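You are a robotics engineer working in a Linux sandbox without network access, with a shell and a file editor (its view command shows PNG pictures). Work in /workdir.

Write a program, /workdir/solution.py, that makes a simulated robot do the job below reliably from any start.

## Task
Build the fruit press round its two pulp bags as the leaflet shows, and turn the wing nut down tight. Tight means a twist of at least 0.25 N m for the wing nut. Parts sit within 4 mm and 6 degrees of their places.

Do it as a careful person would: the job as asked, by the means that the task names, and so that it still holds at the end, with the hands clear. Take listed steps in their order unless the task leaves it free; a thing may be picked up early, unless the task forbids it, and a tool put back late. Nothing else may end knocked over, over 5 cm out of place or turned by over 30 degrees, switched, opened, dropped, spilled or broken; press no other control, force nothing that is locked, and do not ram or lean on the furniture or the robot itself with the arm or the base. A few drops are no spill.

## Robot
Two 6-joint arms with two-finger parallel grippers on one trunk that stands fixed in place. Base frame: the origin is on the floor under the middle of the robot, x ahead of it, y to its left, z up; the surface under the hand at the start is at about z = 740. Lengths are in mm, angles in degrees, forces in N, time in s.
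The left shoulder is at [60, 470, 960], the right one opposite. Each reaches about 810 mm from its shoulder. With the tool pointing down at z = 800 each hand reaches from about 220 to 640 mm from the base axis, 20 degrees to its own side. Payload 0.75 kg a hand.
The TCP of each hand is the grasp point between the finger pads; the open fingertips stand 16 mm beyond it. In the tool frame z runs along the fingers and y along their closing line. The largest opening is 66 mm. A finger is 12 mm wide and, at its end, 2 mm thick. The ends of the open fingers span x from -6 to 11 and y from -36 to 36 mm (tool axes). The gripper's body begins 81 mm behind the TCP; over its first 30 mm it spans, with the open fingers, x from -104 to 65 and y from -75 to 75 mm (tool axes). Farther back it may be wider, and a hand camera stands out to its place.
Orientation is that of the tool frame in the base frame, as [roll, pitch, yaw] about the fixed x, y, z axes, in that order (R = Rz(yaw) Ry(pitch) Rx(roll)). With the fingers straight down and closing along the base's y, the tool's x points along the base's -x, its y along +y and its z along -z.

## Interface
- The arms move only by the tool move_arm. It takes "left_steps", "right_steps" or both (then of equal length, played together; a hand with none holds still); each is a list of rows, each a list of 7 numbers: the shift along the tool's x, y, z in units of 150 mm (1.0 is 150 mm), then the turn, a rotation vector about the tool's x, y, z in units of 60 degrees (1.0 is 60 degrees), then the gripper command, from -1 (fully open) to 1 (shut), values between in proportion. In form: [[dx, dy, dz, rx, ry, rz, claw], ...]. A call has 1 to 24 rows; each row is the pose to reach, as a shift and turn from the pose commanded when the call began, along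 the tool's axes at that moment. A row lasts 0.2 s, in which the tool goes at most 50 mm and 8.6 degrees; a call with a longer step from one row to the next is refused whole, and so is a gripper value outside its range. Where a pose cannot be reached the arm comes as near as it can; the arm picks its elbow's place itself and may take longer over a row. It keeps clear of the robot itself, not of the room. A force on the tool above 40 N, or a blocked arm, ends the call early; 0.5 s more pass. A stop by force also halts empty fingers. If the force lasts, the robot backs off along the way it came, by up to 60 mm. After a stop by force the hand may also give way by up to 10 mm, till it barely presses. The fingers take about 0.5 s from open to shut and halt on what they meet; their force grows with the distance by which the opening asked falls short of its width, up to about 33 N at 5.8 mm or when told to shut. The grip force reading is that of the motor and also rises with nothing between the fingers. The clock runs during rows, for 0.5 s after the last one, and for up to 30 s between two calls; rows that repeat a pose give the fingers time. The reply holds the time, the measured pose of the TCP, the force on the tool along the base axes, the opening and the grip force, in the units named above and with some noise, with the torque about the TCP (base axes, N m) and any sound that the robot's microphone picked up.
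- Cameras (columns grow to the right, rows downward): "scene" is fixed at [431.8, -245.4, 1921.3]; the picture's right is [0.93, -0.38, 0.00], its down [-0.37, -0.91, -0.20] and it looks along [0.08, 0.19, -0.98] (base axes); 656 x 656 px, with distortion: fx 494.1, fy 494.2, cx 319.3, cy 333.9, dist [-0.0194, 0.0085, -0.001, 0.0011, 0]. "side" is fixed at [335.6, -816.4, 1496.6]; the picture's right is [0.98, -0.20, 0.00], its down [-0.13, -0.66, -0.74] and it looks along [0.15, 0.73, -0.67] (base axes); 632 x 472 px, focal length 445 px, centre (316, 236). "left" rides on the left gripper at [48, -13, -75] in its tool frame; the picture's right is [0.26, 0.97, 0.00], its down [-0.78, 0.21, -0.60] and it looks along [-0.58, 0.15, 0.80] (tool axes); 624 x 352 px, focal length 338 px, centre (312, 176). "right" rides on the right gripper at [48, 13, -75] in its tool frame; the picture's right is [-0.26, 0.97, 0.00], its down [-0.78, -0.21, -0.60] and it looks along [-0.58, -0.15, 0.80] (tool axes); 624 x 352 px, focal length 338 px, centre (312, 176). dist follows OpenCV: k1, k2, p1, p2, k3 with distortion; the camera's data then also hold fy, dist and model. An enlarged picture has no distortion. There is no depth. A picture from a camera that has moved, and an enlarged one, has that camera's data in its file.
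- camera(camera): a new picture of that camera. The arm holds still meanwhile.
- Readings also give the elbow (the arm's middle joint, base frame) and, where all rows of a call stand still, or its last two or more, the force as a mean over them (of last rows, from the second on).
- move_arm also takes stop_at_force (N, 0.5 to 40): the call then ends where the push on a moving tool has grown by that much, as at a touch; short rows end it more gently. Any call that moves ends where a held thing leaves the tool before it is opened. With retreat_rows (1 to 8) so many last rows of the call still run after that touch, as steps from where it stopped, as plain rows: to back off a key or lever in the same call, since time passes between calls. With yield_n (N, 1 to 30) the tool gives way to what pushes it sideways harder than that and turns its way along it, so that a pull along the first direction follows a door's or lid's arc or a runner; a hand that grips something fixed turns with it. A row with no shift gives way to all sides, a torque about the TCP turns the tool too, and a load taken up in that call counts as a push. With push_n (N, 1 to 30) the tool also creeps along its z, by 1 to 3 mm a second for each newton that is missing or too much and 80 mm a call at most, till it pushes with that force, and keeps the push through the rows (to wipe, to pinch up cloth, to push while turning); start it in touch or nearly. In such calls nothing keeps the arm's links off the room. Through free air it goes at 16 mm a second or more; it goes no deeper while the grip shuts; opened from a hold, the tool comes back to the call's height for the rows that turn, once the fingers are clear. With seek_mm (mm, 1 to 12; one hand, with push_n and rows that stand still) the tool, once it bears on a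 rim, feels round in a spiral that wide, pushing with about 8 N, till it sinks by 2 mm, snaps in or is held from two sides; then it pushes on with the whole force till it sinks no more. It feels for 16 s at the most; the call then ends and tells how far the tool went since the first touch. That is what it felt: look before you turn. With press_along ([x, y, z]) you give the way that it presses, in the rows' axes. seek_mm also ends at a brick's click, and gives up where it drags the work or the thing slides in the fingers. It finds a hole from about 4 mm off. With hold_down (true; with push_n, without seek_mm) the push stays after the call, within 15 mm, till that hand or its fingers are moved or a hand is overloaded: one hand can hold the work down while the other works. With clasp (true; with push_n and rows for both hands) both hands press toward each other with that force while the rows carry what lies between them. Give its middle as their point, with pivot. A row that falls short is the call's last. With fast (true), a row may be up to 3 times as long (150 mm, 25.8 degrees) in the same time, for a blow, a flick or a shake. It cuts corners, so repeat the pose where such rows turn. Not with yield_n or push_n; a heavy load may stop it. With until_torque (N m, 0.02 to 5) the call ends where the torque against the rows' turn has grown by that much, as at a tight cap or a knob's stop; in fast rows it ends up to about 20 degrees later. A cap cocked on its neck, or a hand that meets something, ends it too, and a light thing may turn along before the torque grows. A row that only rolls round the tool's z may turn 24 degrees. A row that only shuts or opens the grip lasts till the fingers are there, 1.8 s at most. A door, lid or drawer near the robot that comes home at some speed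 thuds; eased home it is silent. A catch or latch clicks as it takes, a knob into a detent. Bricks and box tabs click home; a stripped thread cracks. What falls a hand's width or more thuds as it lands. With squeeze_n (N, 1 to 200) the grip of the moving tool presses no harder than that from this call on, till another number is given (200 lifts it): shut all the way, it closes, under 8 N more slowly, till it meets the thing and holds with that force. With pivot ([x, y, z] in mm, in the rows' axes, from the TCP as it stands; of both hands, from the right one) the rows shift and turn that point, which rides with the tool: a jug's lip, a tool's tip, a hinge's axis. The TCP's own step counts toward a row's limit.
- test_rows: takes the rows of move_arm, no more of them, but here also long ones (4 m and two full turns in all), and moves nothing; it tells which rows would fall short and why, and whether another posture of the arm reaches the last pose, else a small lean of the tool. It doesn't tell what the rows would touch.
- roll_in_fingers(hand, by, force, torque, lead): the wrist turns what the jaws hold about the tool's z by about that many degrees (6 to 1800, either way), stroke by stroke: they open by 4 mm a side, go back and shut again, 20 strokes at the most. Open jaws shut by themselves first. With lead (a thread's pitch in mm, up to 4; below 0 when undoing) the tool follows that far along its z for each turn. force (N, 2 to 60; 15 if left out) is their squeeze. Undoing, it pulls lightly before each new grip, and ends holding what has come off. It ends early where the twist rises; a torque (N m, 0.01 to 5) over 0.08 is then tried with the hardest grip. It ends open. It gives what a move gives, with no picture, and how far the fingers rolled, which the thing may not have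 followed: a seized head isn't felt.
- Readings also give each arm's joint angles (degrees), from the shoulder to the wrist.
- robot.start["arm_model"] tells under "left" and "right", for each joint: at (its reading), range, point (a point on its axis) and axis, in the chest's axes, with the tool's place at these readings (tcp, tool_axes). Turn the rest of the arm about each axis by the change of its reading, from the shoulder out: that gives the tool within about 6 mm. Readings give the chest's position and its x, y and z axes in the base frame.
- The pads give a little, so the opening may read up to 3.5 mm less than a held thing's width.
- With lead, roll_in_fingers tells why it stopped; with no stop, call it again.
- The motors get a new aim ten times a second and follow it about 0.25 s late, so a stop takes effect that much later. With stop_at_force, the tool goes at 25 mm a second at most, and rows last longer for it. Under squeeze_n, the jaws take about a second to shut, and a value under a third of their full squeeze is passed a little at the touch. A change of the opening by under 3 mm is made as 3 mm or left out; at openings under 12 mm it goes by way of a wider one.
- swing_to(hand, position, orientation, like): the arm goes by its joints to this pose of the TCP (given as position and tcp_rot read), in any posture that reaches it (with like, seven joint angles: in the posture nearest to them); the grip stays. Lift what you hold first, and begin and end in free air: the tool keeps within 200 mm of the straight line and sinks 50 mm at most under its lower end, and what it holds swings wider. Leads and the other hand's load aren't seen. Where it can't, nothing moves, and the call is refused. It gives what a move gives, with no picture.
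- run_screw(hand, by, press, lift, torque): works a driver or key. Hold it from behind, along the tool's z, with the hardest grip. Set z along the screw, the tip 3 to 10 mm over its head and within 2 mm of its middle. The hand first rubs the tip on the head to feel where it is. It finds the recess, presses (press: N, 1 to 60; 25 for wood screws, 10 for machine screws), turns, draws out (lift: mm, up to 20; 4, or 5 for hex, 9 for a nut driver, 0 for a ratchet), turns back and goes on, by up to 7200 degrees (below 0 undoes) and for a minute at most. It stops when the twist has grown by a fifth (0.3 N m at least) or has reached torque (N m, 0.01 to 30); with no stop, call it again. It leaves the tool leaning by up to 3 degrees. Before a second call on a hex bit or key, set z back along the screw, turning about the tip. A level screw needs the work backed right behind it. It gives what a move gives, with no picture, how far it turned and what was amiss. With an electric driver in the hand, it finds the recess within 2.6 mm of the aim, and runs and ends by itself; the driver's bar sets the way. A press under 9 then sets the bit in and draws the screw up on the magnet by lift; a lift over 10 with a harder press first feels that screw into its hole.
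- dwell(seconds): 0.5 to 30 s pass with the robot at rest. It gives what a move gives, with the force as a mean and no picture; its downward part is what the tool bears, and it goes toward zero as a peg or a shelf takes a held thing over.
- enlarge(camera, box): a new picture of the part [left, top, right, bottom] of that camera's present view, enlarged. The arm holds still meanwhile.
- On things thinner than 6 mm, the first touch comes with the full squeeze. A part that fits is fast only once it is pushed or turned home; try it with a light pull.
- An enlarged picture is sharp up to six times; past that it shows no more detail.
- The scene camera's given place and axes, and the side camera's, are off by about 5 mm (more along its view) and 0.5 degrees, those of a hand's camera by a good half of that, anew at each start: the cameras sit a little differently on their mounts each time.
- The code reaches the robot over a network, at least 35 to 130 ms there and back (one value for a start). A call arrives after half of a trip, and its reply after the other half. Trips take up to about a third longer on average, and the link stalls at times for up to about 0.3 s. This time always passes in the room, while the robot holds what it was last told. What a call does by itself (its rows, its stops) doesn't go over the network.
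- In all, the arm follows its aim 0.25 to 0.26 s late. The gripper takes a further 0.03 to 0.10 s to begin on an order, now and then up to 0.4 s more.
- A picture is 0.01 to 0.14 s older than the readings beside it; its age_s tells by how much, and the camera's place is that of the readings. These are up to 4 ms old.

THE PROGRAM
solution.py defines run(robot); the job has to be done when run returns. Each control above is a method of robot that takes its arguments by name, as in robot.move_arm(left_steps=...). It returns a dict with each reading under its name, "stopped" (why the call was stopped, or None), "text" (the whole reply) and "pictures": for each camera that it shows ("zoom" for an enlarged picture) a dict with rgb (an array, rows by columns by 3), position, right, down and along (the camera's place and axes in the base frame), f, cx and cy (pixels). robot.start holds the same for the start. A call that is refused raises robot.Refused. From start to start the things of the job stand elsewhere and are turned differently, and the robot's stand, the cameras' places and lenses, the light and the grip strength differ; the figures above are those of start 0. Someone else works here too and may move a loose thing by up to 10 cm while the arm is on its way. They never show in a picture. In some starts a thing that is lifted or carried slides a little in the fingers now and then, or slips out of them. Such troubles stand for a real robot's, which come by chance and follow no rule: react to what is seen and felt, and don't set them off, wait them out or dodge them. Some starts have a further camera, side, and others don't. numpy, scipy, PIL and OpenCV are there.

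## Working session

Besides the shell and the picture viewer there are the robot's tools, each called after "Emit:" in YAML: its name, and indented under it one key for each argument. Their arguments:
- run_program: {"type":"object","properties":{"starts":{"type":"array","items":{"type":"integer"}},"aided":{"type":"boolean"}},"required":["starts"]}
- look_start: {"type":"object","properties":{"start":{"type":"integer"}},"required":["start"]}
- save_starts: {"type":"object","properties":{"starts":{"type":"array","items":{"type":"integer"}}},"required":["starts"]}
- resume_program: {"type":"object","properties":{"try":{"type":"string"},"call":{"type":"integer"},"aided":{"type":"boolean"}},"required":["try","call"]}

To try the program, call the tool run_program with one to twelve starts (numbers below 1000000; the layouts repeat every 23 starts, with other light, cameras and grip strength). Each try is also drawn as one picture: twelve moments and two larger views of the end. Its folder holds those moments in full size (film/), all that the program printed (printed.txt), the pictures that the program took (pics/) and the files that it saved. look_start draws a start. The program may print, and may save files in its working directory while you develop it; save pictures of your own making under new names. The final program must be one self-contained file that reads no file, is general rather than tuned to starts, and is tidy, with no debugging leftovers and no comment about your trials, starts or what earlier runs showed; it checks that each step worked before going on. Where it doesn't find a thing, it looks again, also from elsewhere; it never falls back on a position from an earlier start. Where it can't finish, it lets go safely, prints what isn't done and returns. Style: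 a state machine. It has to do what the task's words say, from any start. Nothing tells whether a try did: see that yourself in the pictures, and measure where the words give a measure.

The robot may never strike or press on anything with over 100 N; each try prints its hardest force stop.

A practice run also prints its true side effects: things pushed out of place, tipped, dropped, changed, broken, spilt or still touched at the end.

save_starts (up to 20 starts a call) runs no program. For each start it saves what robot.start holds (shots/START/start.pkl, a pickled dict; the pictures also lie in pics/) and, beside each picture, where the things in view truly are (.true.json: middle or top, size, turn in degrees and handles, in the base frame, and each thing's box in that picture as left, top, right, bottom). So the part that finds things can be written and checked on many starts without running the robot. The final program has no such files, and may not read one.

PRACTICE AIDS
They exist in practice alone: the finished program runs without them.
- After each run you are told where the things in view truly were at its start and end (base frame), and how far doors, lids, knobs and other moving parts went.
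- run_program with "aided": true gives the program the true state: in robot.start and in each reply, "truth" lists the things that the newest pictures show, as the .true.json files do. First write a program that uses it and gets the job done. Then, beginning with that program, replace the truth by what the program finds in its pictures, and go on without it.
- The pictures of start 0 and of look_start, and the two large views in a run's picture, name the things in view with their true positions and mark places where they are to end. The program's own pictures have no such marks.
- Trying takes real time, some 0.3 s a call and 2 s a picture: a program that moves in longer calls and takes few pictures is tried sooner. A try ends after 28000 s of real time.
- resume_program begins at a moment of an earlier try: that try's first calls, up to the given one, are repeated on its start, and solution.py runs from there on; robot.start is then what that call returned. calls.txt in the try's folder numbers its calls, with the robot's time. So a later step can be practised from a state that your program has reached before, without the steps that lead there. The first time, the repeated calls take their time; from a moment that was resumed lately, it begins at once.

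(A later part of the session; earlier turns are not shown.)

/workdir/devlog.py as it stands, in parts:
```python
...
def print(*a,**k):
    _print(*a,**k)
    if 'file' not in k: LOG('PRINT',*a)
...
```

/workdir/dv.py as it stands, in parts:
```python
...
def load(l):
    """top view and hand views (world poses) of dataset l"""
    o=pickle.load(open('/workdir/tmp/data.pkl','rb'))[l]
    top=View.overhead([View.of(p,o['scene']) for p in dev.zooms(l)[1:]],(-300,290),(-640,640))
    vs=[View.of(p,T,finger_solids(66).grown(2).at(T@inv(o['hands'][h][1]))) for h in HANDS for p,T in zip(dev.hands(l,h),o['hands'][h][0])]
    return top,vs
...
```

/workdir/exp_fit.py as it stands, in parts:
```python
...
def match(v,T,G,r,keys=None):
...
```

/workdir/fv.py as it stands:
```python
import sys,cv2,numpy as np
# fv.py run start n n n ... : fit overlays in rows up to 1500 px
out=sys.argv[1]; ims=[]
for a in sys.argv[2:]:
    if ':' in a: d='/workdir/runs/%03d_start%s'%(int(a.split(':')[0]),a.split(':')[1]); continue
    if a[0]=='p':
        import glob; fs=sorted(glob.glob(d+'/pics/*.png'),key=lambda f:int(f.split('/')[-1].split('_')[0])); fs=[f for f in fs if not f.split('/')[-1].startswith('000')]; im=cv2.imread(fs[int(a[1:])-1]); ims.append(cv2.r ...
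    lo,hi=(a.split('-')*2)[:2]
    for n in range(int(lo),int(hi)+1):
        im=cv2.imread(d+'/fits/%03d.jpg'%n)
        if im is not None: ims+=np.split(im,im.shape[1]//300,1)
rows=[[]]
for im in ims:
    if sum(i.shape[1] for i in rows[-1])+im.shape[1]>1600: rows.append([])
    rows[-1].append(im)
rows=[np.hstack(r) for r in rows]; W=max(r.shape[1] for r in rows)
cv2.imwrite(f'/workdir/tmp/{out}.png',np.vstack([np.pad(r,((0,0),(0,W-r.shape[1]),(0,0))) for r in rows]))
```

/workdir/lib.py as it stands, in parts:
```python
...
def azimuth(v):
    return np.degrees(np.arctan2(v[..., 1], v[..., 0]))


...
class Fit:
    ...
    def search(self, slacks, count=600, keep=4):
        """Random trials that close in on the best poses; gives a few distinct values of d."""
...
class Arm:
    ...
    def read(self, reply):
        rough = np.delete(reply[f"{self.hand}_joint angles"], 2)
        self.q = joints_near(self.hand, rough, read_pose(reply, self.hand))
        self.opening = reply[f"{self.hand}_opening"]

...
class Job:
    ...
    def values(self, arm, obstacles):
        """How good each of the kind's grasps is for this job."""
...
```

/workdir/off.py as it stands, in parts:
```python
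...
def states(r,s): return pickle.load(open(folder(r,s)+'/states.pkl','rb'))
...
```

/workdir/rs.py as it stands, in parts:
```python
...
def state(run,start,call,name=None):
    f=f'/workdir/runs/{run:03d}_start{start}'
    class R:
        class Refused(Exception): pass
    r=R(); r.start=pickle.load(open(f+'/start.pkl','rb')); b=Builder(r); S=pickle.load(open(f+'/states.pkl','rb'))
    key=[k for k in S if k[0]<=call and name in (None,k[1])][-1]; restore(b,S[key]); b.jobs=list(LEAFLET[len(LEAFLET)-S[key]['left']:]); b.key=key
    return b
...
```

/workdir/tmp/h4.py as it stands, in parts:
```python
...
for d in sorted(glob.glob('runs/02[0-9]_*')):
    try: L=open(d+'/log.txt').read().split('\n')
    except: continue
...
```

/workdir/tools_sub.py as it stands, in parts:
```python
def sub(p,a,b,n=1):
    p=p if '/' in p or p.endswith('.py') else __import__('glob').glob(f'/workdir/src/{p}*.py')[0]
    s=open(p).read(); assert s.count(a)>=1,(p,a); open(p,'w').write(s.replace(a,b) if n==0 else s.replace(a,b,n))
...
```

View /workdir/tmp/a.png

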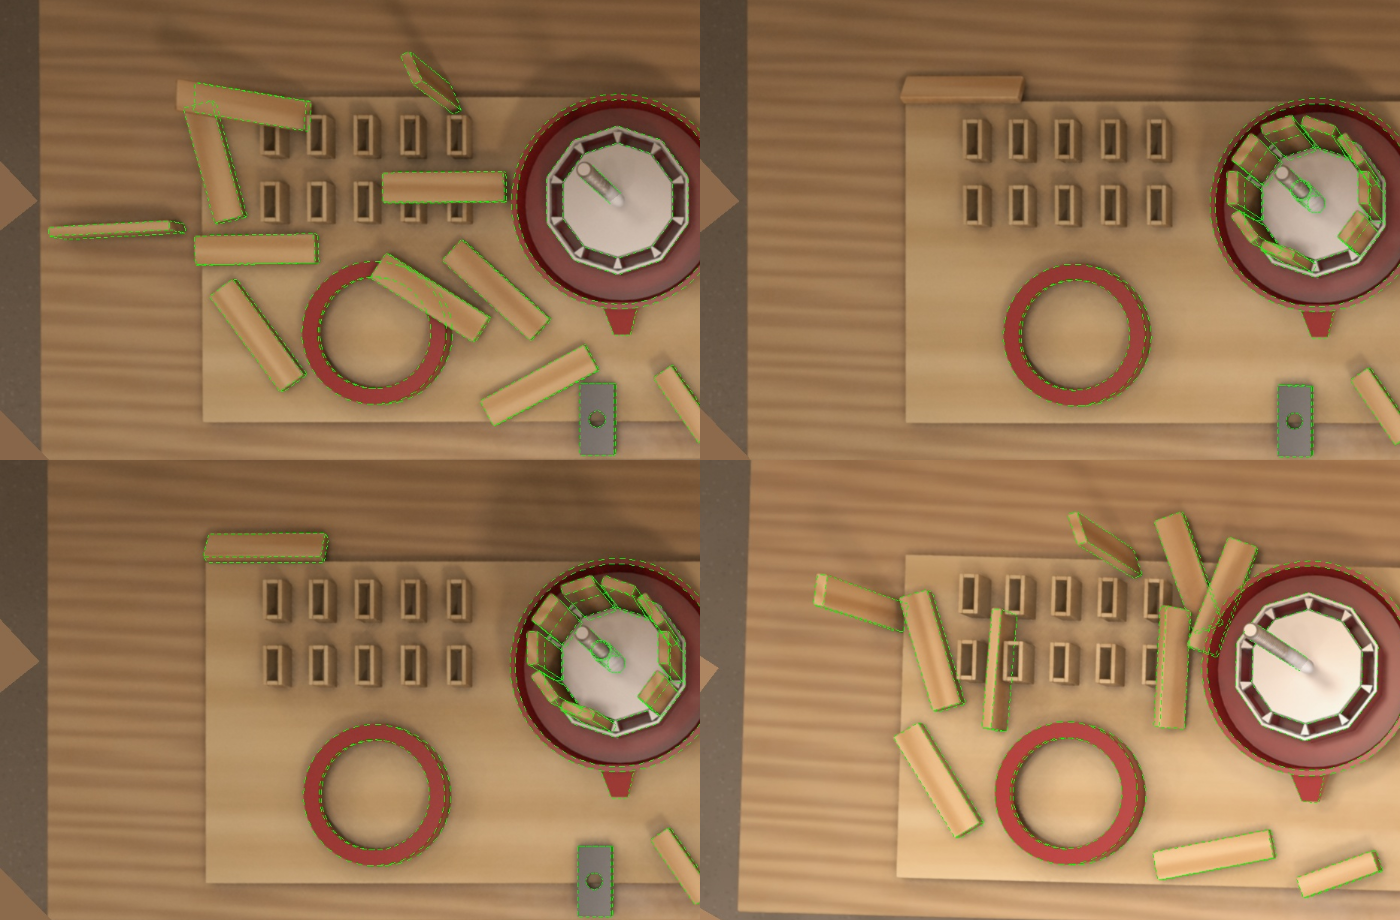

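```bash
cd /workdir; python - <<'E'
import cv2,numpy as np
ims=[]
for f in (24,222,237,252,267):
    im=cv2.imread(f'runs/025_start110/survey{f}.jpg'); h,w=im.shape[:2]; c=im[:int(.62*h),int(.28*w):int(.52*w)]; ims.append(cv2.resize(c,(310,int(310*c.shape[0]/c.shape[1]))))
cv2.imwrite('tmp/b.png',np.hstack(ims))
E
python fv.py a 25:110 76-83; python - <<'E'
import cv2,numpy as np
a,b=cv2.imread('/workdir/tmp/a.png'),cv2.imread('/workdir/tmp/b.png'); W=max(a.shape[1],b.shape[1])
cv2.imwrite('/workdir/tmp/a.png',np.vstack([np.pad(x,((0,0),(0,W-x.shape[1]),(0,0))) for x in (b,a[:600])]))
E
W=170 ./lg 25 110 531 634 | grep -v -E "cam |pan q|cal |survey " | awk '/NUDGE/{p=1} /SURVEY/{p=0} p' | grep -v swing
```

```text
605s c531 NUDGE stave nudge top stave[77 101 763] left tip[37 112 780] dir[0.33,-0.49,-0.81] stroke[85 0 0] to[162 101 763] score 1.0
636s c532 jaws l 0 -> 0.0 force 25.7
641s c534 glide l 1mm miss [-1.6 -0.9 -1.2] F [3 -1 -4] open 0.0
641s c535 fit86 close_in stave q0.75 views [208] d [2.1 -1.4 1.2 0.2 -1 0.9] at [79 99.7 763.9]
642s c536 glide l 37mm miss [1.4 -0.7 0.1] F [-6 5 2] open 0.0
642s c537 fit87 close_in stave q0.74 views [208,209] d [1.7 -1.2 1.2 0.2 -1.2 0.8] at [78.6 99.8 763.9]
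644s c538 glide l 34mm miss [0.5 -0.1 0.4] F [-7 3 3] open 0.0
645s c539 glide l 10mm miss [-2.1 -1.3 -2 ] F [-5 2 18] open 0.0
649s c540 glide l 75mm miss [-12 -13.4 -6.9] F [-12 4 12] open 0.0
650s c541 glide l 7mm miss [-15.7 -21.4 -6.9] F [-11 2 12] open 0.0
651s c542 glide l 23mm miss [-10.4 -11.2 -7 ] F [8 -7 3] open 0.0
652s c543 glide l 0mm miss [-5.1 -2 -7 ] F [10 -7 4] open 0.0
653s c544 glide l 0mm miss [0.2 7.1 -7 ] F [10 -3 4] open 0.0
654s c545 glide l 1mm miss [5.7 15.6 -6.9] F [9 -0 3] open 0.0
655s c546 glide l 22mm miss [0.1 4.9 -6.6] F [10 -4 1] open 0.0
656s c547 glide l 1mm miss [-6.1 -4.1 -6.5] F [4 -3 2] open 0.0
657s c548 glide l 15mm miss [-5.1 -0.8 -6.7] F [-12 4 6] open 0.0
658s c549 glide l 0mm miss [-0.2 0.3 -0.4] F [-6 2 9] open 0.0
660s c550 glide l 6mm miss [-0.8 0.3 -1.3] F [8 -3 -5] open 0.0
662s c551 glide l 67mm miss [1 -0.1 -3 ] F [12 -6 -4] open 0.0
750s c613 NUDGE stave nudge top stave[160 105 755] left tip[120 110 772] dir[0.5,-0.31,-0.81] stroke[8 11 0] to[168 115 755] score 3.5
782s c614 jaws l 0 -> 0.0 force 26.0
786s c616 glide l 5mm miss [-0.6 1.9 2 ] F [-8 5 2] open 0.0
786s c617 fit90 close_in stave q0.87 views [238] d [-0.8 -0.4 1.5 -1.8 0.3 -0 ] at [159.5 104.3 756.8]
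788s c618 glide l 34mm miss [-0.4 -0.1 1.8] F [-9 5 1] open 0.0
788s c619 fit91 close_in stave q0.87 views [238,239] d [-1 -0.4 1.6 -1.6 0.4 -0 ] at [159.3 104.4 756.9]
790s c620 glide l 35mm miss [0.6 1.4 1.2] F [-10 7 2] open 0.0
791s c621 glide l 1mm miss [0.7 1 0.3] F [-2 2 3] open 0.0
792s c622 glide l 11mm miss [-1.8 0.7 -3.3] F [-9 4 17] open 0.0
794s c623 glide l 1mm miss [-7 -10.8 0.1] F [-10 3 15] open 0.0
794s c624 glide l 1mm miss [-13.4 -20.4 -0.1] F [-10 2 14] open 0.0
796s c625 glide l 2mm miss [-18.2 -29.6 -0.1] F [-10 -1 15] open 0.0
796s c626 glide l 48mm miss [-3.6 4.6 -4.8] F [1 1 2] open 0.0
798s c627 glide l 6mm miss [1.9 13.6 -9.2] F [9 -1 2] open 0.0
798s c628 glide l 5mm miss [7.6 21.9 -9.9] F [12 -2 3] open 0.0
800s c629 glide l 33mm miss [-2.7 2.8 -7.3] F [1 -1 2] open 0.0
800s c630 glide l 10mm miss [-5.1 3.7 -13.4] F [-10 6 10] open 0.0
801s c631 glide l 2mm miss [-6.9 4.3 -12 ] F [-8 4 2] open 0.0
802s c632 glide l 2mm miss [-0.9 0.4 -1.4] F [2 -2 7] open 0.0
804s c633 glide l 5mm miss [-0.8 -0.4 -2.1] F [6 -3 -5] open 0.0
806s c634 glide l 65mm miss [-1.3 1.4 -4 ] F [10 -5 -5] open 0.0
```

View /workdir/tmp/a.png

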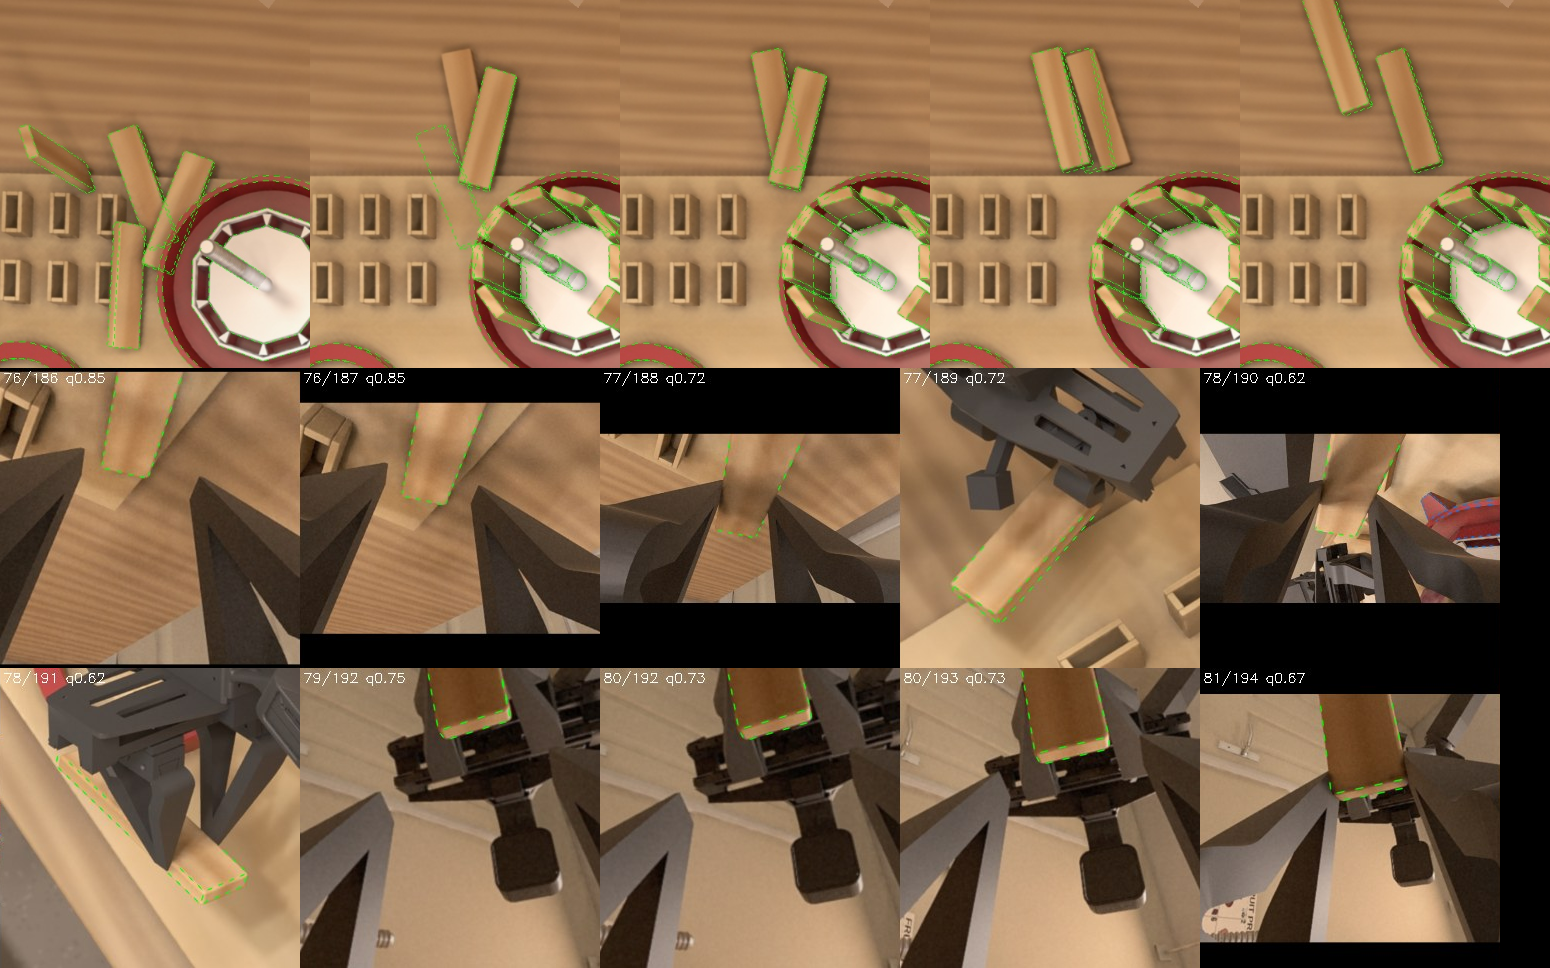

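```bash
cd /workdir; cat src/35_finder.py; grep -n "^class \|^def \|    def " src/30_vision.py src/10_geometry.py | cut -d: -f3- | tr '\n' ';' | cut -c1-3500
```

```text
# ---------------------------------------------------------------- finding the parts

def on_bench(points):
    return (points[..., 0] > -262) & (points[..., 0] < 300) & (np.abs(points[..., 1]) < 560)


def grounded(part):
    """The part resting on the ground, if it seems to float just above it."""
    points = apply(part.pose, part.kind.dots)
    gap = (points[:, 2] - np.where(MAT_COLUMN.distance(points) < -5, MAT, TABLE)).min()
    return Part(part.kind, shift(-gap * (0 < gap < 5) * Z) @ part.pose, part.quality)


def fit_part(kind, T, views, cover, sigmas=(3, 3, 3, 5, 5, 4), coarse=(4, 3, 2), count=200):
    views = [view for view in views if view.inside(view.project(T[:3, 3]), -60)]
    fit = Fit(kind.edges, T, views, shift(T[:3, 3]), spread(sigmas), cover, kind.core)
    return fit.solve(coarse, count=count, keep=2)


def tinted(part, views, cover):
    """The share of a part's faces that show its colour."""
    points, normals = apply(part.pose, part.kind.points), part.kind.normals @ part.pose[:3, :3].T
    cover, matches = cover + part.solids.grown(-1), [[False]]
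    for view in views:
        good = ((unit(view.eye - points) * normals).sum(1) > 0.3) & view.inside(view.project(points))
        good[good] = ~(view.cover + cover).hide(points[good], view.eye)
        matches.append(part.kind.matches(view, points[good]))
    return np.concatenate(matches).mean()


class Finder:
    """Explains the edges in an overhead view and some close views by parts, one after the other."""
    SURE, LIKELY = 0.58, 0.46

    def __init__(self, top, views, built):
        self.top, self.views, self.parts = top, [top, *views], []
        self.solids, self.doubtful = Solids(), []
        self.claimed = [np.zeros(view.size[::-1], np.uint8) for view in self.views]
        self.claim(BENCH_EDGES + OTHER_EDGES, bodies(built))
        for part in built:
            self.accept(part)

    def claim(self, edges, cover):
        for view, mask in zip(self.views, self.claimed):
            shown = edges[view.shown(edges, (RACK_SOLID + cover).grown(-1))]
            ends = view.project(shown.points[:, None] + shown.halves[:, None] * [[1], [-1]])
            cv2.polylines(mask, ends.round().astype(np.int32), False, 1, 3)

    def accept(self, part):
        self.parts.append(part)
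        self.solids += part.solids
        self.claim(part.edges, self.solids)

    def lacking(self, kind):
        return kind.count - sum(part.kind is kind for part in self.parts)

    def oddness(self, kind, poses):
        """By how many mm a part would sink into the ground, float, or lean out over what it rests on."""
        points = apply(poses, kind.outline)
        gaps = (BENCH + self.solids).distance(points, 30)
        lowest = np.maximum(gaps.min(-1, keepdims=True), 0)
        reach = np.where((gaps < lowest + 6)[..., None], (points - poses[..., None, :3, 3]) @ AROUND[::2].T, -60).max(-2)
        return (np.maximum(-GROUND.distance(points, 0).min(-1) - 1, 0) + 0.5 * np.maximum(lowest[..., 0] - 1, 0)
                + 0.7 * np.maximum(-reach.min(-1) - 4, 0))

    def guesses(self, kind, most):
        """Likely poses of a kind of part among the edges that nothing explains yet, the best first."""
        views = [view.without(mask) for view, mask in zip(self.views, self.claimed)]
        top, random = views[0], np.random.default_rng(most)
        edges = kind.edges[random.permutation(len(kind.edges))[:70]]
        results = []
        for order, rest in enumerate(kind.rests):
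            alike = (angle_between(kind.twins[:, :3, :3] @ rest[2, :3], rest[2, :3]) < 1).sum()
            poses = turn(Z, np.arange(0, 360 / alike, 7.5)) @ rest
            if rest[2, 3] > MAT + 55:
                found = top.scan(kind.edges, poses, 300, level=1, tile=64)
                scatter, heights, tries = [2, 2, 0, 1.5, 1.5, 9], [0, -12], 4 * most
            else:
                found = top.scan(kind.edges, poses, 300)
                scatter, heights, tries = [1.5, 1.5, 0, 7, 7, 3], [0, -12, 0, -5, 10, -12, -3, 24, 5, 16], most
            plausible = (T for T in found[on_bench(found[:, :3, 3])]
                         if kind.matches(top, apply(T, kind.points[::6])).mean() > 0.3
                         and self.solids.hide(apply(T, kind.points[::6]), top.eye).mean() < 0.7)
            for T in itertools.islice(plausible, tries):
                ray = (top.eye - T[:3, 3]) / (top.eye - T[:3, 3])[2]
                change = random.normal(size=(120, 6)) * scatter * (random.random((120, 6)) < 0.45)
                change[:10] = 0
                change[:, :3] += np.outer(np.resize(heights, 120), ray)
                trials = shift(T[:3, 3]) @ motion(change) @ pose(T[:3, :3])
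                support, count = np.sum([view.rate(edges, trials, 3, True) for view in views
                                         if view is top or view.sees(T[:3, 3], self.parts[0].solids)], axis=0)
                score = support / (count + 15) - 0.012 * self.oddness(kind, trials) - 0.01 * order
                results.append((score.max(), trials[score.argmax()]))
        return [T for _, T in sorted(results, key=lambda result: -result[0])]

    def judge(self, part):
        """How well a part explains edges that nothing else does; zero if it cannot be there."""
        cover = RACK_SOLID + self.solids
        if ((GROUND + self.solids).distance(part.points, 0).clip(-6, -2).mean() < -2.25
                or (RACK_SOLID.distance(part.points, 0) < -3).mean() > 0.3 or tinted(part, self.views, cover) < 0.55):
            return 0.0
        edges, support, count = part.edges, 0.0, 5.0 + len(self.views) / 1.5
        for view, mask in zip(self.views, self.claimed):
            shown = edges[view.shown(edges, cover + part.core)]
            if len(shown):
                u, v = view.project(shown.points).round().astype(int).T
                weight = 1 - 0.9 * mask[v, u]
                support, count = support + weight @ view.probe(shown, 0.7)[2], count + weight.sum()
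        return support / count / part.kind.contrast - 0.01 * self.oddness(part.kind, part.pose)

    def consider(self, kind, T, *scope):
        """Fits a part from a rough pose, and accepts it or keeps it in mind."""
        part = Part(kind, fit_part(kind, T, self.views, RACK_SOLID + self.solids, *scope).pose)
        part.quality = self.judge(part)
        (self.accept if part.quality > self.SURE else self.doubtful.append)(part)
        return part.quality > self.SURE

    def seek(self, kind, most, patience):
        for T in self.guesses(kind, most):
            if not self.lacking(kind) or patience <= 0:
                break
            if self.solids.grown(3).hide(apply(T, kind.points[::4]), self.top.eye).mean() < 0.75:
                patience -= not self.consider(kind, T)

    def find(self, hints):
        """All the loose parts that show. Hints are parts as they lay before; those that the close views
        do not show are taken to lie there still."""
        first = len(self.parts)
        for part in sorted(hints, key=lambda part: -part.quality):
            if self.lacking(part.kind):
                if part.quality and sum(view.sees(part.middle, bodies(self.parts[:first])) for view in self.views[1:]) < 2:
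                    self.accept(part)
                else:
                    self.consider(part.kind, part.pose, (1.5, 1.5, 1, 1.5, 1.5, 2))
        for most, kind in itertools.product((6, 12, 24), KINDS):
            if self.lacking(kind):
                self.seek(kind, most + 2 * self.lacking(kind), most // 2 + self.lacking(kind))
                for part in sorted(self.doubtful, key=lambda part: (part.kind is not kind, -part.quality))[:3]:
                    if part.kind is kind and self.lacking(kind) and most > 6:
                        self.doubtful.remove(part)
                        self.consider(kind, part.pose, (7, 7, 7, 11, 11, 9), (7, 5, 3, 2), 720)
        while self.doubtful:
            for part in self.doubtful:
                part.quality = self.judge(part) if self.lacking(part.kind) else 0
            self.doubtful = sorted((part for part in self.doubtful if part.quality > self.LIKELY),
                                   key=lambda part: part.quality)
            if self.doubtful:
                self.accept(self.doubtful.pop())
        return [grounded(part) for part in self.parts[first:]]
def shades(colours):;def edginess(slope):;def camera_pose(picture):;class View:;    def __init__(self, image, T, focal, centre, cover=Solids()):;    def of(cls, picture, T, cover=Solids()):;    def overhead(cls, views, xs, ys, scale=1.3):;    def eye(self):;    def lens(self):;    def move(self, T):;    def project(self, points):;    def on_level(self, pixels, height):;    def inside(self, pixels, border=3):;    def sees(self, point, cover=Solids()):;    def wood(self):;    def shown(self, edges, cover=Solids()):;    def colours(self, points):;    def edge_map(self, level):;    def trace(self, edges, poses, own_side):;    def rate(self, edges, poses, slack, own_side=False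):;    def without(self, mask):;    def scan(self, edges, poses, most, level=2, tile=48):;    def probe(self, edges, slack):;class Fit:;    def __init__(self, edges, start, views, frame, covariance, cover=Solids(), body=Solids()):;    def pose(self):;    def quality(self):;    def merit(self):;    def doubt(self):;    def seen(self, least=3):;    def search(self, slacks, count=600, keep=4):;    def linearise(self, view, edges, d, slack):;    def refine(self, slacks):;    def solve(self, coarse, fine=(3, 2, 1.4, 1, 0.7, 0.5, 0.5), count=600, keep=4):;    def shake(self, rounds=4):;def locate_camera(view, built, cover=Solids()):;def find_kit(picture):;class Trouble(Exception):;class Stopped(Trouble):;class OutOfReach(Trouble):;def unit(v):;def rot(v):;def pose(R=np.eye(3), p=(0, 0, 0)):;def shift(p):;def turn(axis, angle):;def inv(T):;def motion(d):;def twist(T):;def apply(T, points):;def heading(angle):;def azimuth(v):;def angle_between(a, b):;def between(A, B, parts):;def gone(A, B):;def spread(sigmas):;def carried(covariance, T):;class Solids:;    def __init__(self, planes=np.zeros((0, PLANES, 4)), corners=np.zeros((0, CORNERS, 3)), margin=0.0):;    def hull(cls, points):;    def prism(cls, outline, low, high):;    def box(cls, xs, ys, zs):;    def union(cls, many):;    def __add__(self, other):;    def at(self, T):;    def grown(self, margin):;    def distance(self, points, reach=60.0):;    def gap(self, points, radii, most):;    def hide(self, points, eye):;class Edges:;    def __init__(self, table):;    def line(cls, a, b, first, second, step=7.0):;    def hull(cls, points, step=7.0):;    def wall(cls, outline, low, high, rims="top foot sides", step=7.0):;    def union(cls, many):;    def __add__(self, other):;    def __getitem__(self, which):;    def __len__(self):;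    def at(self, T):;    def facing(self, eye):;def circle(radius, count=32):;def oblong(x, y):;def prism(outline, low, high):;def ring(inner, outer, low, high, count):;def skin(pieces, count):;def segment(radius, cut, count=14):;
```

```bash
cd /workdir; W=190 ./st 25 101 | awk '/ PUT \[0 0 907/{p=1} p' | grep -v SURVEY | head -40; W=900 ./lg 25 101 | grep "survey " | grep -o -E "^[0-9]+s|bag\[[^]]*\]q[0-9]+" | tr '\n' ' '; ls runs/025_start101/survey*.jpg | sed 's/.*survey//' | sort -n | tr '\n' ' '
```

```text
781s c630 PUT [0 0 907] drop 0 q[45 49 41 -15 68 37] score -0.6
789s c632 REFUSED swing_to it found no way there; nothing moved
824s c663 PICK bag[84 -421 795] right w38 pad[-0 -17 33] dir[0.07,-0.76,-0.64] q[23 60 51 -51 89 -63] then None score 11.2 skew 0
844s c675 PUT [31 0 861] drop 36 q[30 48 41 -137 -70 -68] score 1.8
910s c721 ADJUST top bag[29 -4 861] right tip[18 -25 911] dir[0.08,0.58,-0.81] stroke[2 4 -0] to[31 -0 861] score 4.2
940s c746 NUDGE top bag[152 -135 762] right tip[144 -130 806] dir[0.57,0.47,-0.67] stroke[71 -97 0] to[223 -232 762] score -0.9
999s c786 NUDGE top bag[154 -132 759] right tip[143 -128 802] dir[0.55,0.5,-0.67] stroke[71 -97 0] to[224 -229 759] score -7.6
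1054s c825 NUDGE top bag[153 -134 760] right tip[173 -145 794] dir[0.51,0.54,-0.67] stroke[0 30 0] to[153 -104 760] score 1.8
1112s c866 NUDGE top bag[153 -134 760] right tip[139 -130 802] dir[0.49,0.56,-0.67] stroke[71 -97 0] to[224 -231 760] score -14.1
1171s c906 NUDGE top bag[155 -134 760] right tip[174 -144 796] dir[0.56,0.66,-0.5] stroke[0 30 0] to[155 -104 760] score -5.7
1231s c953 NUDGE top bag[156 -134 760] right tip[138 -130 799] dir[0.48,0.34,-0.81] stroke[50 -69 0] to[206 -203 760] score -19.8
1292s c996 NUDGE top bag[214 -200 760] right tip[195 -199 799] dir[0.56,0.66,-0.5] stroke[9 -29 0] to[223 -229 760] score 2.5
1346s c1034 NUDGE top bag[214 -200 760] right tip[195 -200 799] dir[0.56,0.66,-0.5] stroke[9 -29 0] to[223 -229 760] score -4.6
1397s c1072 NUDGE top bag[214 -200 761] right tip[195 -200 800] dir[0.55,0.67,-0.5] stroke[9 -29 0] to[223 -229 761] score -11.6
1451s c1109 NUDGE top bag[214 -200 760] right tip[196 -199 799] dir[0.56,0.66,-0.5] stroke[9 -29 0] to[224 -229 760] score -18.6
1499s c1146 NUDGE top bag[214 -200 761] right tip[195 -200 800] dir[0.55,0.66,-0.5] stroke[9 -29 0] to[223 -229 761] score -25.6
1553s c1183 NUDGE top bag[214 -200 761] right tip[196 -200 799] dir[0.56,0.66,-0.5] stroke[9 -29 0] to[224 -228 761] score -32.6
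1606s c1221 NUDGE top bag[215 -200 760] right tip[196 -199 799] dir[0.56,0.66,-0.5] stroke[9 -29 0] to[224 -229 760] score -39.6
1658s c1259 NUDGE top bag[215 -200 760] right tip[196 -199 799] dir[0.56,0.66,-0.5] stroke[9 -29 0] to[224 -229 760] score -46.6
1713s c1297 NUDGE top bag[215 -200 760] right tip[197 -198 798] dir[0.57,0.65,-0.5] stroke[9 -29 0] to[225 -228 760] score -53.6
1738s c1309 PRINT Not done: fit the bag,fit the board,fit the board,fit the block,fit the block,fit the plate,fit the nut,tighten the wing nut
70s bag[84,-421,795]q77 bag[152,-135,762]q64 630s bag[84,-421,795]q77 bag[152,-135,762]q64 999s bag[154,-132,759]q58 1054s bag[153,-134,760]q65 1112s bag[153,-134,760]q67 1171s bag[155,-134,760]q65 1231s bag[156,-134,760]q69 1292s bag[214,-200,760]q66 1346s bag[214,-200,760]q69 1397s bag[214,-200,761]q67 1451s bag[214,-200,760]q65 1499s bag[214,-200,761]q67 1553s bag[214,-200,761]q65 1606s bag[215,-200,760]q70 1658s bag[215,-200,760]q65 1713s bag[215,-200,760]q62 24.jpg 205.jpg 302.jpg 317.jpg 332.jpg 347.jpg 362.jpg 377.jpg 392.jpg 407.jpg 422.jpg 437.jpg 452.jpg 467.jpg 482.jpg 497.jpg 
```

```bash
cd /workdir; W=150 ./lg 25 101 746 786 | grep -v -E "cam |pan q|cal |survey " | awk '/NUDGE/{p=1} /SURVEY/{p=0} p' | grep -v swing | head -24;  W=150 ./lg 25 101 996 1034 | grep -v -E "cam |pan q|cal |survey " | awk '/NUDGE/{p=1} /SURVEY/{p=0} p' | grep -v swing | head -16; python - <<'E'
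import json,glob
for s in (1,4,7,9,10,16,19):
    d=json.load(open(glob.glob(f'/workdir/shots/{s}/pics/*scene*.true.json')[0]))
    print(s,[(t['centre'],t['yaw'],t['tilt'],t['foot_top_z']) for t in (d if isinstance(d,list) else d['things'] if 'things' in d else d.values()) if t['name']=='pulp bag' and t['tilt']>30])
E
```

```text
940s c746 NUDGE bag nudge top bag[152 -135 762] right tip[144 -130 806] dir[0.57,0.47,-0.67] stroke[71 -97 0] to[223 -232 762] score -0.9
945s c747 jaws r 36 -> 36.0 force 0.1
949s c749 glide r 2mm miss [0.8 -0.7 0.4] F [2 0 -0] open 36.0
949s c750 fit120 close_in bag q0.77 views [288] d [-0.3 1.1 0.4 0 0.2 -0.7] at [152 -134.1 762.2]
950s c751 glide r 36mm miss [-0.5 -0.7 -1.1] F [-7 -2 2] open 36.0
950s c752 fit121 close_in bag q0.80 views [288,289] d [-0.3 1.6 1.1 -1.1 0.6 -1.2] at [152 -133.5 763 ]
952s c753 glide r 3mm miss [0.3 0 -0.9] F [-8 -3 2] open 36.0
954s c754 glide r 34mm miss [0.6 -0.1 1.4] F [-8 -4 2] open 36.0
955s c755 glide r 20mm miss [-0.7 0.2 0.6] F [-2 -2 16] open 36.0
960s c756 glide r 121mm miss [-9.2 -3 -27.4] F [-11 -2 3] open 36.0
961s c757 glide r 10mm miss [-8.8 -3.4 -27.9] F [-14 -3 3] open 36.0
962s c758 glide r 12mm miss [-4.1 -1.3 -11.6] F [1 0 2] open 36.0
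964s c759 glide r 17mm miss [-0 1.5 -1.7] F [14 4 -7] open 36.0
966s c760 glide r 70mm miss [0.5 -1.5 -1.9] F [12 3 -4] open 36.0
999s c786 NUDGE bag nudge top bag[154 -132 759] right tip[143 -128 802] dir[0.55,0.5,-0.67] stroke[71 -97 0] to[224 -229 759] score -7.6
999s c786 jaws r 36 -> 36.0 force 0.1
1292s c996 NUDGE bag nudge top bag[214 -200 760] right tip[195 -199 799] dir[0.56,0.66,-0.5] stroke[9 -29 0] to[223 -229 760] score 2.5
1292s c996 jaws r 36 -> 36.0 force 0.0
1301s c998 glide r 1mm miss [0.9 2.1 3.7] F [-0 -0 2] open 36.0
1301s c999 fit132 close_in bag q0.61 views [378] d [-1.3 -0.7 0.6 -1.2 -1.9 -1.4] at [212.4 -200.7 761.1]
1303s c1000 glide r 35mm miss [0.6 2.3 2.9] F [-7 -2 3] open 36.0
1303s c1001 fit133 close_in bag q0.61 views [378,379] d [0.1 -0.3 0.3 -0.6 -2 -1.3] at [213.8 -200.3 760.7]
1304s c1002 glide r 4mm miss [0.8 -0.5 1.7] F [-8 -2 4] open 36.0
1306s c1003 glide r 35mm miss [0.5 0.4 2.4] F [-9 -3 3] open 36.0
1308s c1004 glide r 18mm miss [0.6 4.8 3.9] F [-5 -2 15] open 36.0
1310s c1005 glide r 27mm miss [0.5 2.8 1 ] F [-6 -1 15] open 36.0
1310s c1006 glide r 1mm miss [-0.7 1.3 0.2] F [-4 -2 10] open 36.0
1312s c1007 glide r 17mm miss [0.2 1.1 -1.9] F [12 2 -7] open 36.0
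1314s c1008 glide r 70mm miss [2 -1.2 0.9] F [10 1 -5] open 36.0
1346s c1034 NUDGE bag nudge top bag[214 -200 760] right tip[195 -200 799] dir[0.56,0.66,-0.5] stroke[9 -29 0] to[223 -229 760] score -4.6
1346s c1034 jaws r 36 -> 36.0 force 0.1
1 [([540.0, -446.0, 760.0], -134.0, 90, [734.0, 787.0])]
4 [([696.0, -335.0, 760.0], 99.0, 90, [740.0, 779.0])]
7 [([695.0, -369.0, 760.0], 105.0, 90, [740.0, 779.0])]
9 [([672.0, -156.0, 763.0], -32.0, 90, [724.0, 801.0])]
10 [([553.0, -513.0, 760.0], 176.0, 90, [740.0, 779.0])]
16 [([686.0, -291.0, 760.0], -45.0, 90, [740.0, 779.0])]
19 [([689.0, -359.0, 766.0], 125.0, 95, [739.0, 792.0])]
```

```bash
cd /workdir; cat > tmp/n1.py <<'E'
from rs import *
import re
for d in sorted(glob.glob('/workdir/runs/02[1-5]_*')):
    try: L=open(d+'/log.txt').read().split('\n'); S=pickle.load(open(d+'/states.pkl','rb'))
    except: continue
    keys=list(S); out=[]
    for l in L:
        m=re.match(r'\d+s c(\d+) u\d+ NUDGE \w+ nudge (\w+) (\w+)\[(.*?)\] .*stroke\[(.*?)\] to\[(.*?)\]',l)
        if not m: continue
        c=int(m.group(1)); A=lambda s:np.array(s.split(),float); at,st,to=A(m.group(4)),A(m.group(5)),A(m.group(6)); kind=m.group(3)
        if (c,'NUDGE') not in S: continue
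        i=keys.index((c,'NUDGE'))
        if i+1<len(keys) and keys[i+1][1]=='RECOVER': out.append(f'{m.group(2)}:{kind[:3]}:trouble'); continue
        nx=[k for k in keys[i+1:] if k[1]=='CHOOSE']
        if not nx: continue
        T0=min((T for n,T,q in S[keys[i]]['loose'] if n==kind),key=lambda T:np.linalg.norm(T[:3,3]-at))
        c1=[T for n,T,q in S[nx[0]]['loose'] if n==kind]
        if not c1: continue
        T1=min(c1,key=lambda T:np.linalg.norm(T[:3,3]-(at+to)/2))
        form=('R' if T0[2,0]<-.7 else 'F' if T0[2,0]>.7 else 'S') if kind=='bag' else ''
        rotn=(azimuth(T1[:,2])-azimuth(T0[:,2])+90)%180-90
        if m.group(2)=='TIP': out.append(f'TIP{form}:{"up" if abs(T1[2,2])>.9 else "no"}')
        else: out.append(f'{m.group(2)}:{kind[:3]}{form}:{np.linalg.norm(to-at):.0f}>{np.linalg.norm((T1[:3,3]-at)[:2]):.0f}/{rotn:.0f}')
    if out: print(d[14:],int(d.split('start')[1])%23,' '.join(out[:12]))
E
timeout 500 ./py tmp/n1.py
```

```text
022_start1 1 TIPR:no TIPR:no
022_start10 10 TIP:bag:trouble TIPR:no
022_start19 19 TIPF:no TIPF:no TIPF:no
022_start30 7 TIPF:no TIPF:no TIPF:no
022_start32 9 TIPR:no TIPR:no TIPR:no
022_start39 16 TIPR:no
022_start4 4 TIPF:no TIPF:no
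022_start9 9 TIPR:no TIPR:no TIPR:no
024_start32 9 top:bagR:120>1/1 top:bagR:120>1/4 side:bagR:30>32/0 top:bag:trouble top:bag:trouble top:bagR:30>1/1 top:bagR:55>12/4
024_start40 17 top:sta:85>4/3 top:sta:120>3/-0 top:sta:85>4/4
024_start47 1 top:sta:120>152/-17 top:sta:85>50/46 top:sta:30>28/1 top:sta:30>2/-1 top:sta:31>20/-1 top:sta:120>121/5 top:bagR:55>58/4 TIPR:up
024_start51 5 top:sta:120>30/3
024_start55 9 top:sta:85>78/2 top:bagR:120>1/2 top:bag:trouble side:bagR:30>31/1 top:bagR:85>4/-5 top:bagR:85>4/-4 top:bagR:120>3/1 top:bagR:29>3/0 top:bagR:120>1/-1 top:bagR:120>0/-0 top:bagR:120>2/-1 top:bagR:120>3/-0
024_start56 10 top:bagR:54>50/-1 TIPR:up
024_start60 14 top:sta:30>29/1 top:bagR:120>118/4 TIPR:up
024_start61 15 top:sta:120>110/-1 top:sta:120>8/6 top:sta:120>445/89 top:sta:120>19/1 top:sta:120>13/1 top:sta:120>119/1
025_start100 8 top:sta:120>107/2
025_start101 9 top:bagR:120>3/3 top:bagR:120>3/4 top:bagR:30>0/2 top:bagR:120>2/1 top:bagR:30>1/4 top:bagR:85>88/14 top:bagR:30>0/0 top:bagR:30>0/0 top:bagR:30>0/-1 top:bagR:31>0/1 top:bagR:30>0/-0 top:bagR:30>1/-0
025_start105 13 top:sta:30>613/-25 top:sta:30>29/2 top:sta:13>9/-0 top:sta:13>8/1 top:sta:13>16/-1 top:sta:13>11/-0 top:sta:13>17/-1 top:sta:13>13/2 top:sta:13>9/-1 top:sta:120>112/-1
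025_start108 16 top:bagR:85>85/3 TIPR:up
025_start110 18 top:sta:85>46/37 top:sta:13>31/22
025_start111 19 side:sta:28>39/-67 side:sta:trouble
025_start114 22 top:sta:trouble top:sta:trouble top:sta:85>83/1 top:sta:30>33/1
025_start99 7 top:bagF:55>20/-6 side:bagF:55>60/-2 TIPF:up
```

```bash
cd /workdir; cat > tmp/h5.py <<'E'
import glob,re,sys
for d in sorted(glob.glob('runs/02[0-9]_*')+glob.glob('runs/019_*')):
    try: L=open(d+'/log.txt').read().split('\n')
    except: continue
    L=[re.sub(r'\[ +','[',re.sub(' +',' ',l)).replace('. ',' ').replace('.]',']') for l in L]
    for i,l in enumerate(L):
        if ' PICK board take' in l:
            m=re.search(r'(left|right) (w\d+ pad\[.*?\]) dir(\[.*?\]).*then (\w+)',l); out=[];seen=False
            for x in L[i+1:i+60]:
                if re.search(r'jaws . 0 ->',x): out.append(re.search(r'-> (.*)',x).group(1).replace(' force ','/')); seen=True
                elif seen and 'STOPPED' in x: out.append('LOST'); break
                elif seen and 'look_in_hand' in x: out.append(re.search(r'd (\[.*?\])',x).group(1)); break
                elif 'RECOVER' in x: out.append('rec'); break
            if m and 'w43' not in m.group(2): print(d[6:8],d[14:],m.group(1)[0],m.group(2),m.group(3).replace(' ',''),m.group(4),*out)
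E
python tmp/h5.py; cat tmp/t1.py; cat tools_sub.py; cat devstarts.py | head -20; cat tmp/m_exp.py
```

```text
19 29 r w41 pad[-1 -19 4] [0.02,0.5,-0.86] None 39.8/31.3 [1.8 1.9 -1.6 -0 -0.1 -1.3]
19 34 r w42 pad[-0 17 6] [0.81,0.19,-0.56] None 40.8/22.7 [-1.2 0.1 0.8 1.1 -0.7 1.3]
19 34 r w42 pad[-0 -17 6] [-0.01,0.76,-0.65] None 40.2/23.1 [-1.9 -1.1 -0.3 -2.4 -0.1 -2.2]
24 48 r w42 pad[-0 17 6] [0.57,0.51,-0.64] None 40.6/32.8 [-0.6 0.4 0.5 1.2 0.1 1 ]
24 48 r w42 pad[-0 -16 7] [0.3,-0.16,-0.94] None 40.0/32.7 [0.6 -0.1 -2.5 1 0.6 -0.8]
24 56 r w42 pad[-0 -16 7] [-0.14,0.04,-0.99] None 40.3/24.9 [2.9 1 -1.4 3.5 11.4 -0.4]
24 61 r w41 pad[-1 21 6] [0.65,0.01,-0.76] None 39.9/21.0 [0.1 1.2 1.8 0.6 0.1 0.6]
24 61 r w42 pad[-0 -16 7] [0.01,0.5,-0.86] None 40.9/21.3 [0.3 0.8 0.2 -1.9 0.1 -0.6]
25 103 r w42 pad[-0 17 6] [0.81,0.19,-0.55] None 40.0/33.3 [-1.8 0.7 1 2.4 0.4 1.6]
25 103 r w42 pad[-0 -17 6] [0.02,0.77,-0.64] None 39.8/32.2 [-0.2 -0.5 1.1 -2.7 -0.6 -1.8]
25 104 r w42 pad[-0 -15 4] [0.84,0.23,-0.5] None 40.3/33.2 [-1.3 -1.3 0.7 -3 -0.7 -0.8]
25 108 r w41 pad[-1 21 6] [0.06,0.64,-0.76] None 39.4/30.0 [-0.4 0 2.5 0.8 -0.3 1.8]
25 108 r w42 pad[-0 -16 7] [0.5,-0.0,-0.86] None 40.6/29.6 [-1 -0.8 0.2 -0.4 1.2 -1.6]
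25 112 r w42 pad[-0 -17 6] [-0.02,0.77,-0.64] None 40.0/29.6 [-1.1 -0.9 -0 -2.6 0.4 -1.6]
25 114 r w42 pad[-0 -18 5] [-0.06,0.87,-0.49] None 39.8/32.0 [-3.6 -1.6 1.8 -2.8 0.5 -1.9]
25 98 r w42 pad[-0 17 6] [0.03,-0.64,-0.77] None rec
25 99 r w42 pad[-0 18 5] [0.47,0.73,-0.49] None 39.7/33.3 [-2.3 1 2.4 1.5 -1.1 0.5]
25 99 r w42 pad[-0 -16 7] [0.17,0.3,-0.94] None 39.7/33.1 [2.8 0.6 -1.6 -4.7 -1.2 -4.4]
import sys; sys.path.insert(0,'/workdir/tmp')
from p4 import *
def go(l):
    out=''; arms,loose,stands=setup(l); built=[Part(BASE,np.eye(4))]+[Part(j.kind,j.goals[0]) for j in LEAFLET[:12]]
    loose=[p for p in loose if p.kind not in (STAVE,SLEEVE,HOOP)]
    sur=lambda but:stands+bodies(p for p in loose+built if p is not but); job=LEAFLET[12]; V={a:job.values(a,sur(None)) for a in arms}
    for p in [p for p in loose if fallen(p)]:
        out+=f'{l} {p.kind.name}{p.middle.round()} ax{p.pose[:3,2].round(1)} up{p.pose[2,0]:.1f}'; t=time.process_time()
        for i in range(5):
            tk=plan_taking(arms,[p],job,V,sur,[])
            if tk: out+=f' -> take {tk.score:.0f}'; break
            n=plan_nudging(arms,[p],job,V,sur,[])
            if not n: out+=' NONE'; break
            out+=f'\n   {"TIP" if n.tips else "top" if n.touch[2]<-3 else "side"} {n.arm.hand[0]} tip{apply(n.tool,FINGERTIP[None])[0].round()} dir{n.tool[:3,2].round(1)} x{n.tool[2,0]:.1f} q{n.q.round()} stroke{n.stroke.round()} to {n.outcome[:3,3].round()} ax{n.outcome[:3,2].round(1)} sc {n.score:.1f}'; p.pose=n.outcome
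        out+=f' {time.process_time()-t:.0f}s\n'
    return out.replace('  ',' ').replace('. ',' ').replace('.]',']')
if __name__=='__main__':
    from multiprocessing import Pool
    for o in Pool(2).imap(go,list(map(int,sys.argv[1:])) or range(23)): print(o,end='')
def sub(p,a,b,n=1):
    p=p if '/' in p or p.endswith('.py') else __import__('glob').glob(f'/workdir/src/{p}*.py')[0]
    s=open(p).read(); assert s.count(a)>=1,(p,a); open(p,'w').write(s.replace(a,b) if n==0 else s.replace(a,b,n))
def swap(p,start,end,new):
    """replace from the text start up to (not including) the text end"""
    p=p if '/' in p or p.endswith('.py') else __import__('glob').glob(f'/workdir/src/{p}*.py')[0]
    s=open(p).read(); i=s.index(start); j=s.index(end,i+1) if end else len(s); open(p,'w').write(s[:i]+new+s[j:])
STARTS={(334,113,1005,269,-104,1074):0,(322,147,1035,310,-171,1106):1,(282,62,1065,349,-229,1070):2,(330,126,1037,275,-89,1081):3,(338,99,1043,268,-104,1066):4,(344,78,1033,296,-193,1132):5,(345,69,1004,343,-238,1042):6,(328,130,1005,324,-138,1005):7,(325,138,1030,264,-116,1072):8,(273,94,1085,325,-137,1039):9,(281,68,1045,316,-158,1093):10,(344,74,1004,322,-145,1049):11,(274,91,1076,314,-163,1106):12,(308,175,1060,340,-91,1004):13,(319,152,1063,334,-115,1005):14,(332,119,1005,325,-137,1062):15,(324,141,1005,304,-180,1097):16,(332,119,1005,302,-184,1107):17,(340,95,1004,330,-126,1004):18,(344,76,1004,341,-240,1063):19,(266,113,1073,272,-95,1078):20,(377,179,1005,335,-109,1005):21,(304,180,1102,321,-144,1005):22,(315,161,1064,326,-132,1006):23,(335,110,1005,304,-180,1094):24,(348,54,1004,315,-160,1082):25,(324,140,1035,332,-120,1005):26,(338,101,1048,326,-133,1051):27,(345,71,1004,407,-358,1067):28,(282,60,1082,443,-334,1045):29,(340,94,1004,270,-102,1072):30,(308,174,1105,278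,-77,1078):31,(335,112,1027,390,-217,1006):32,(337,105,1005,350,-228,1059):33,(344,75,1004,378,-176,1005):34,(266,113,1088,313,-165,1063):35,(323,144,1061,335,-111,1005):36,(316,158,1051,333,-114,1005):37,(338,102,1004,320,-148,1006):38,(327,134,1036,321,-145,1005):39}
def which(robot):
    p=np.array(robot.start['left_position']+robot.start['right_position']); k=min(STARTS,key=lambda k:np.abs(p-k).sum()); return STARTS[k] if np.abs(p-k).sum()<4 else None
def main(b):
    D.cap=2500
    b.run()
```

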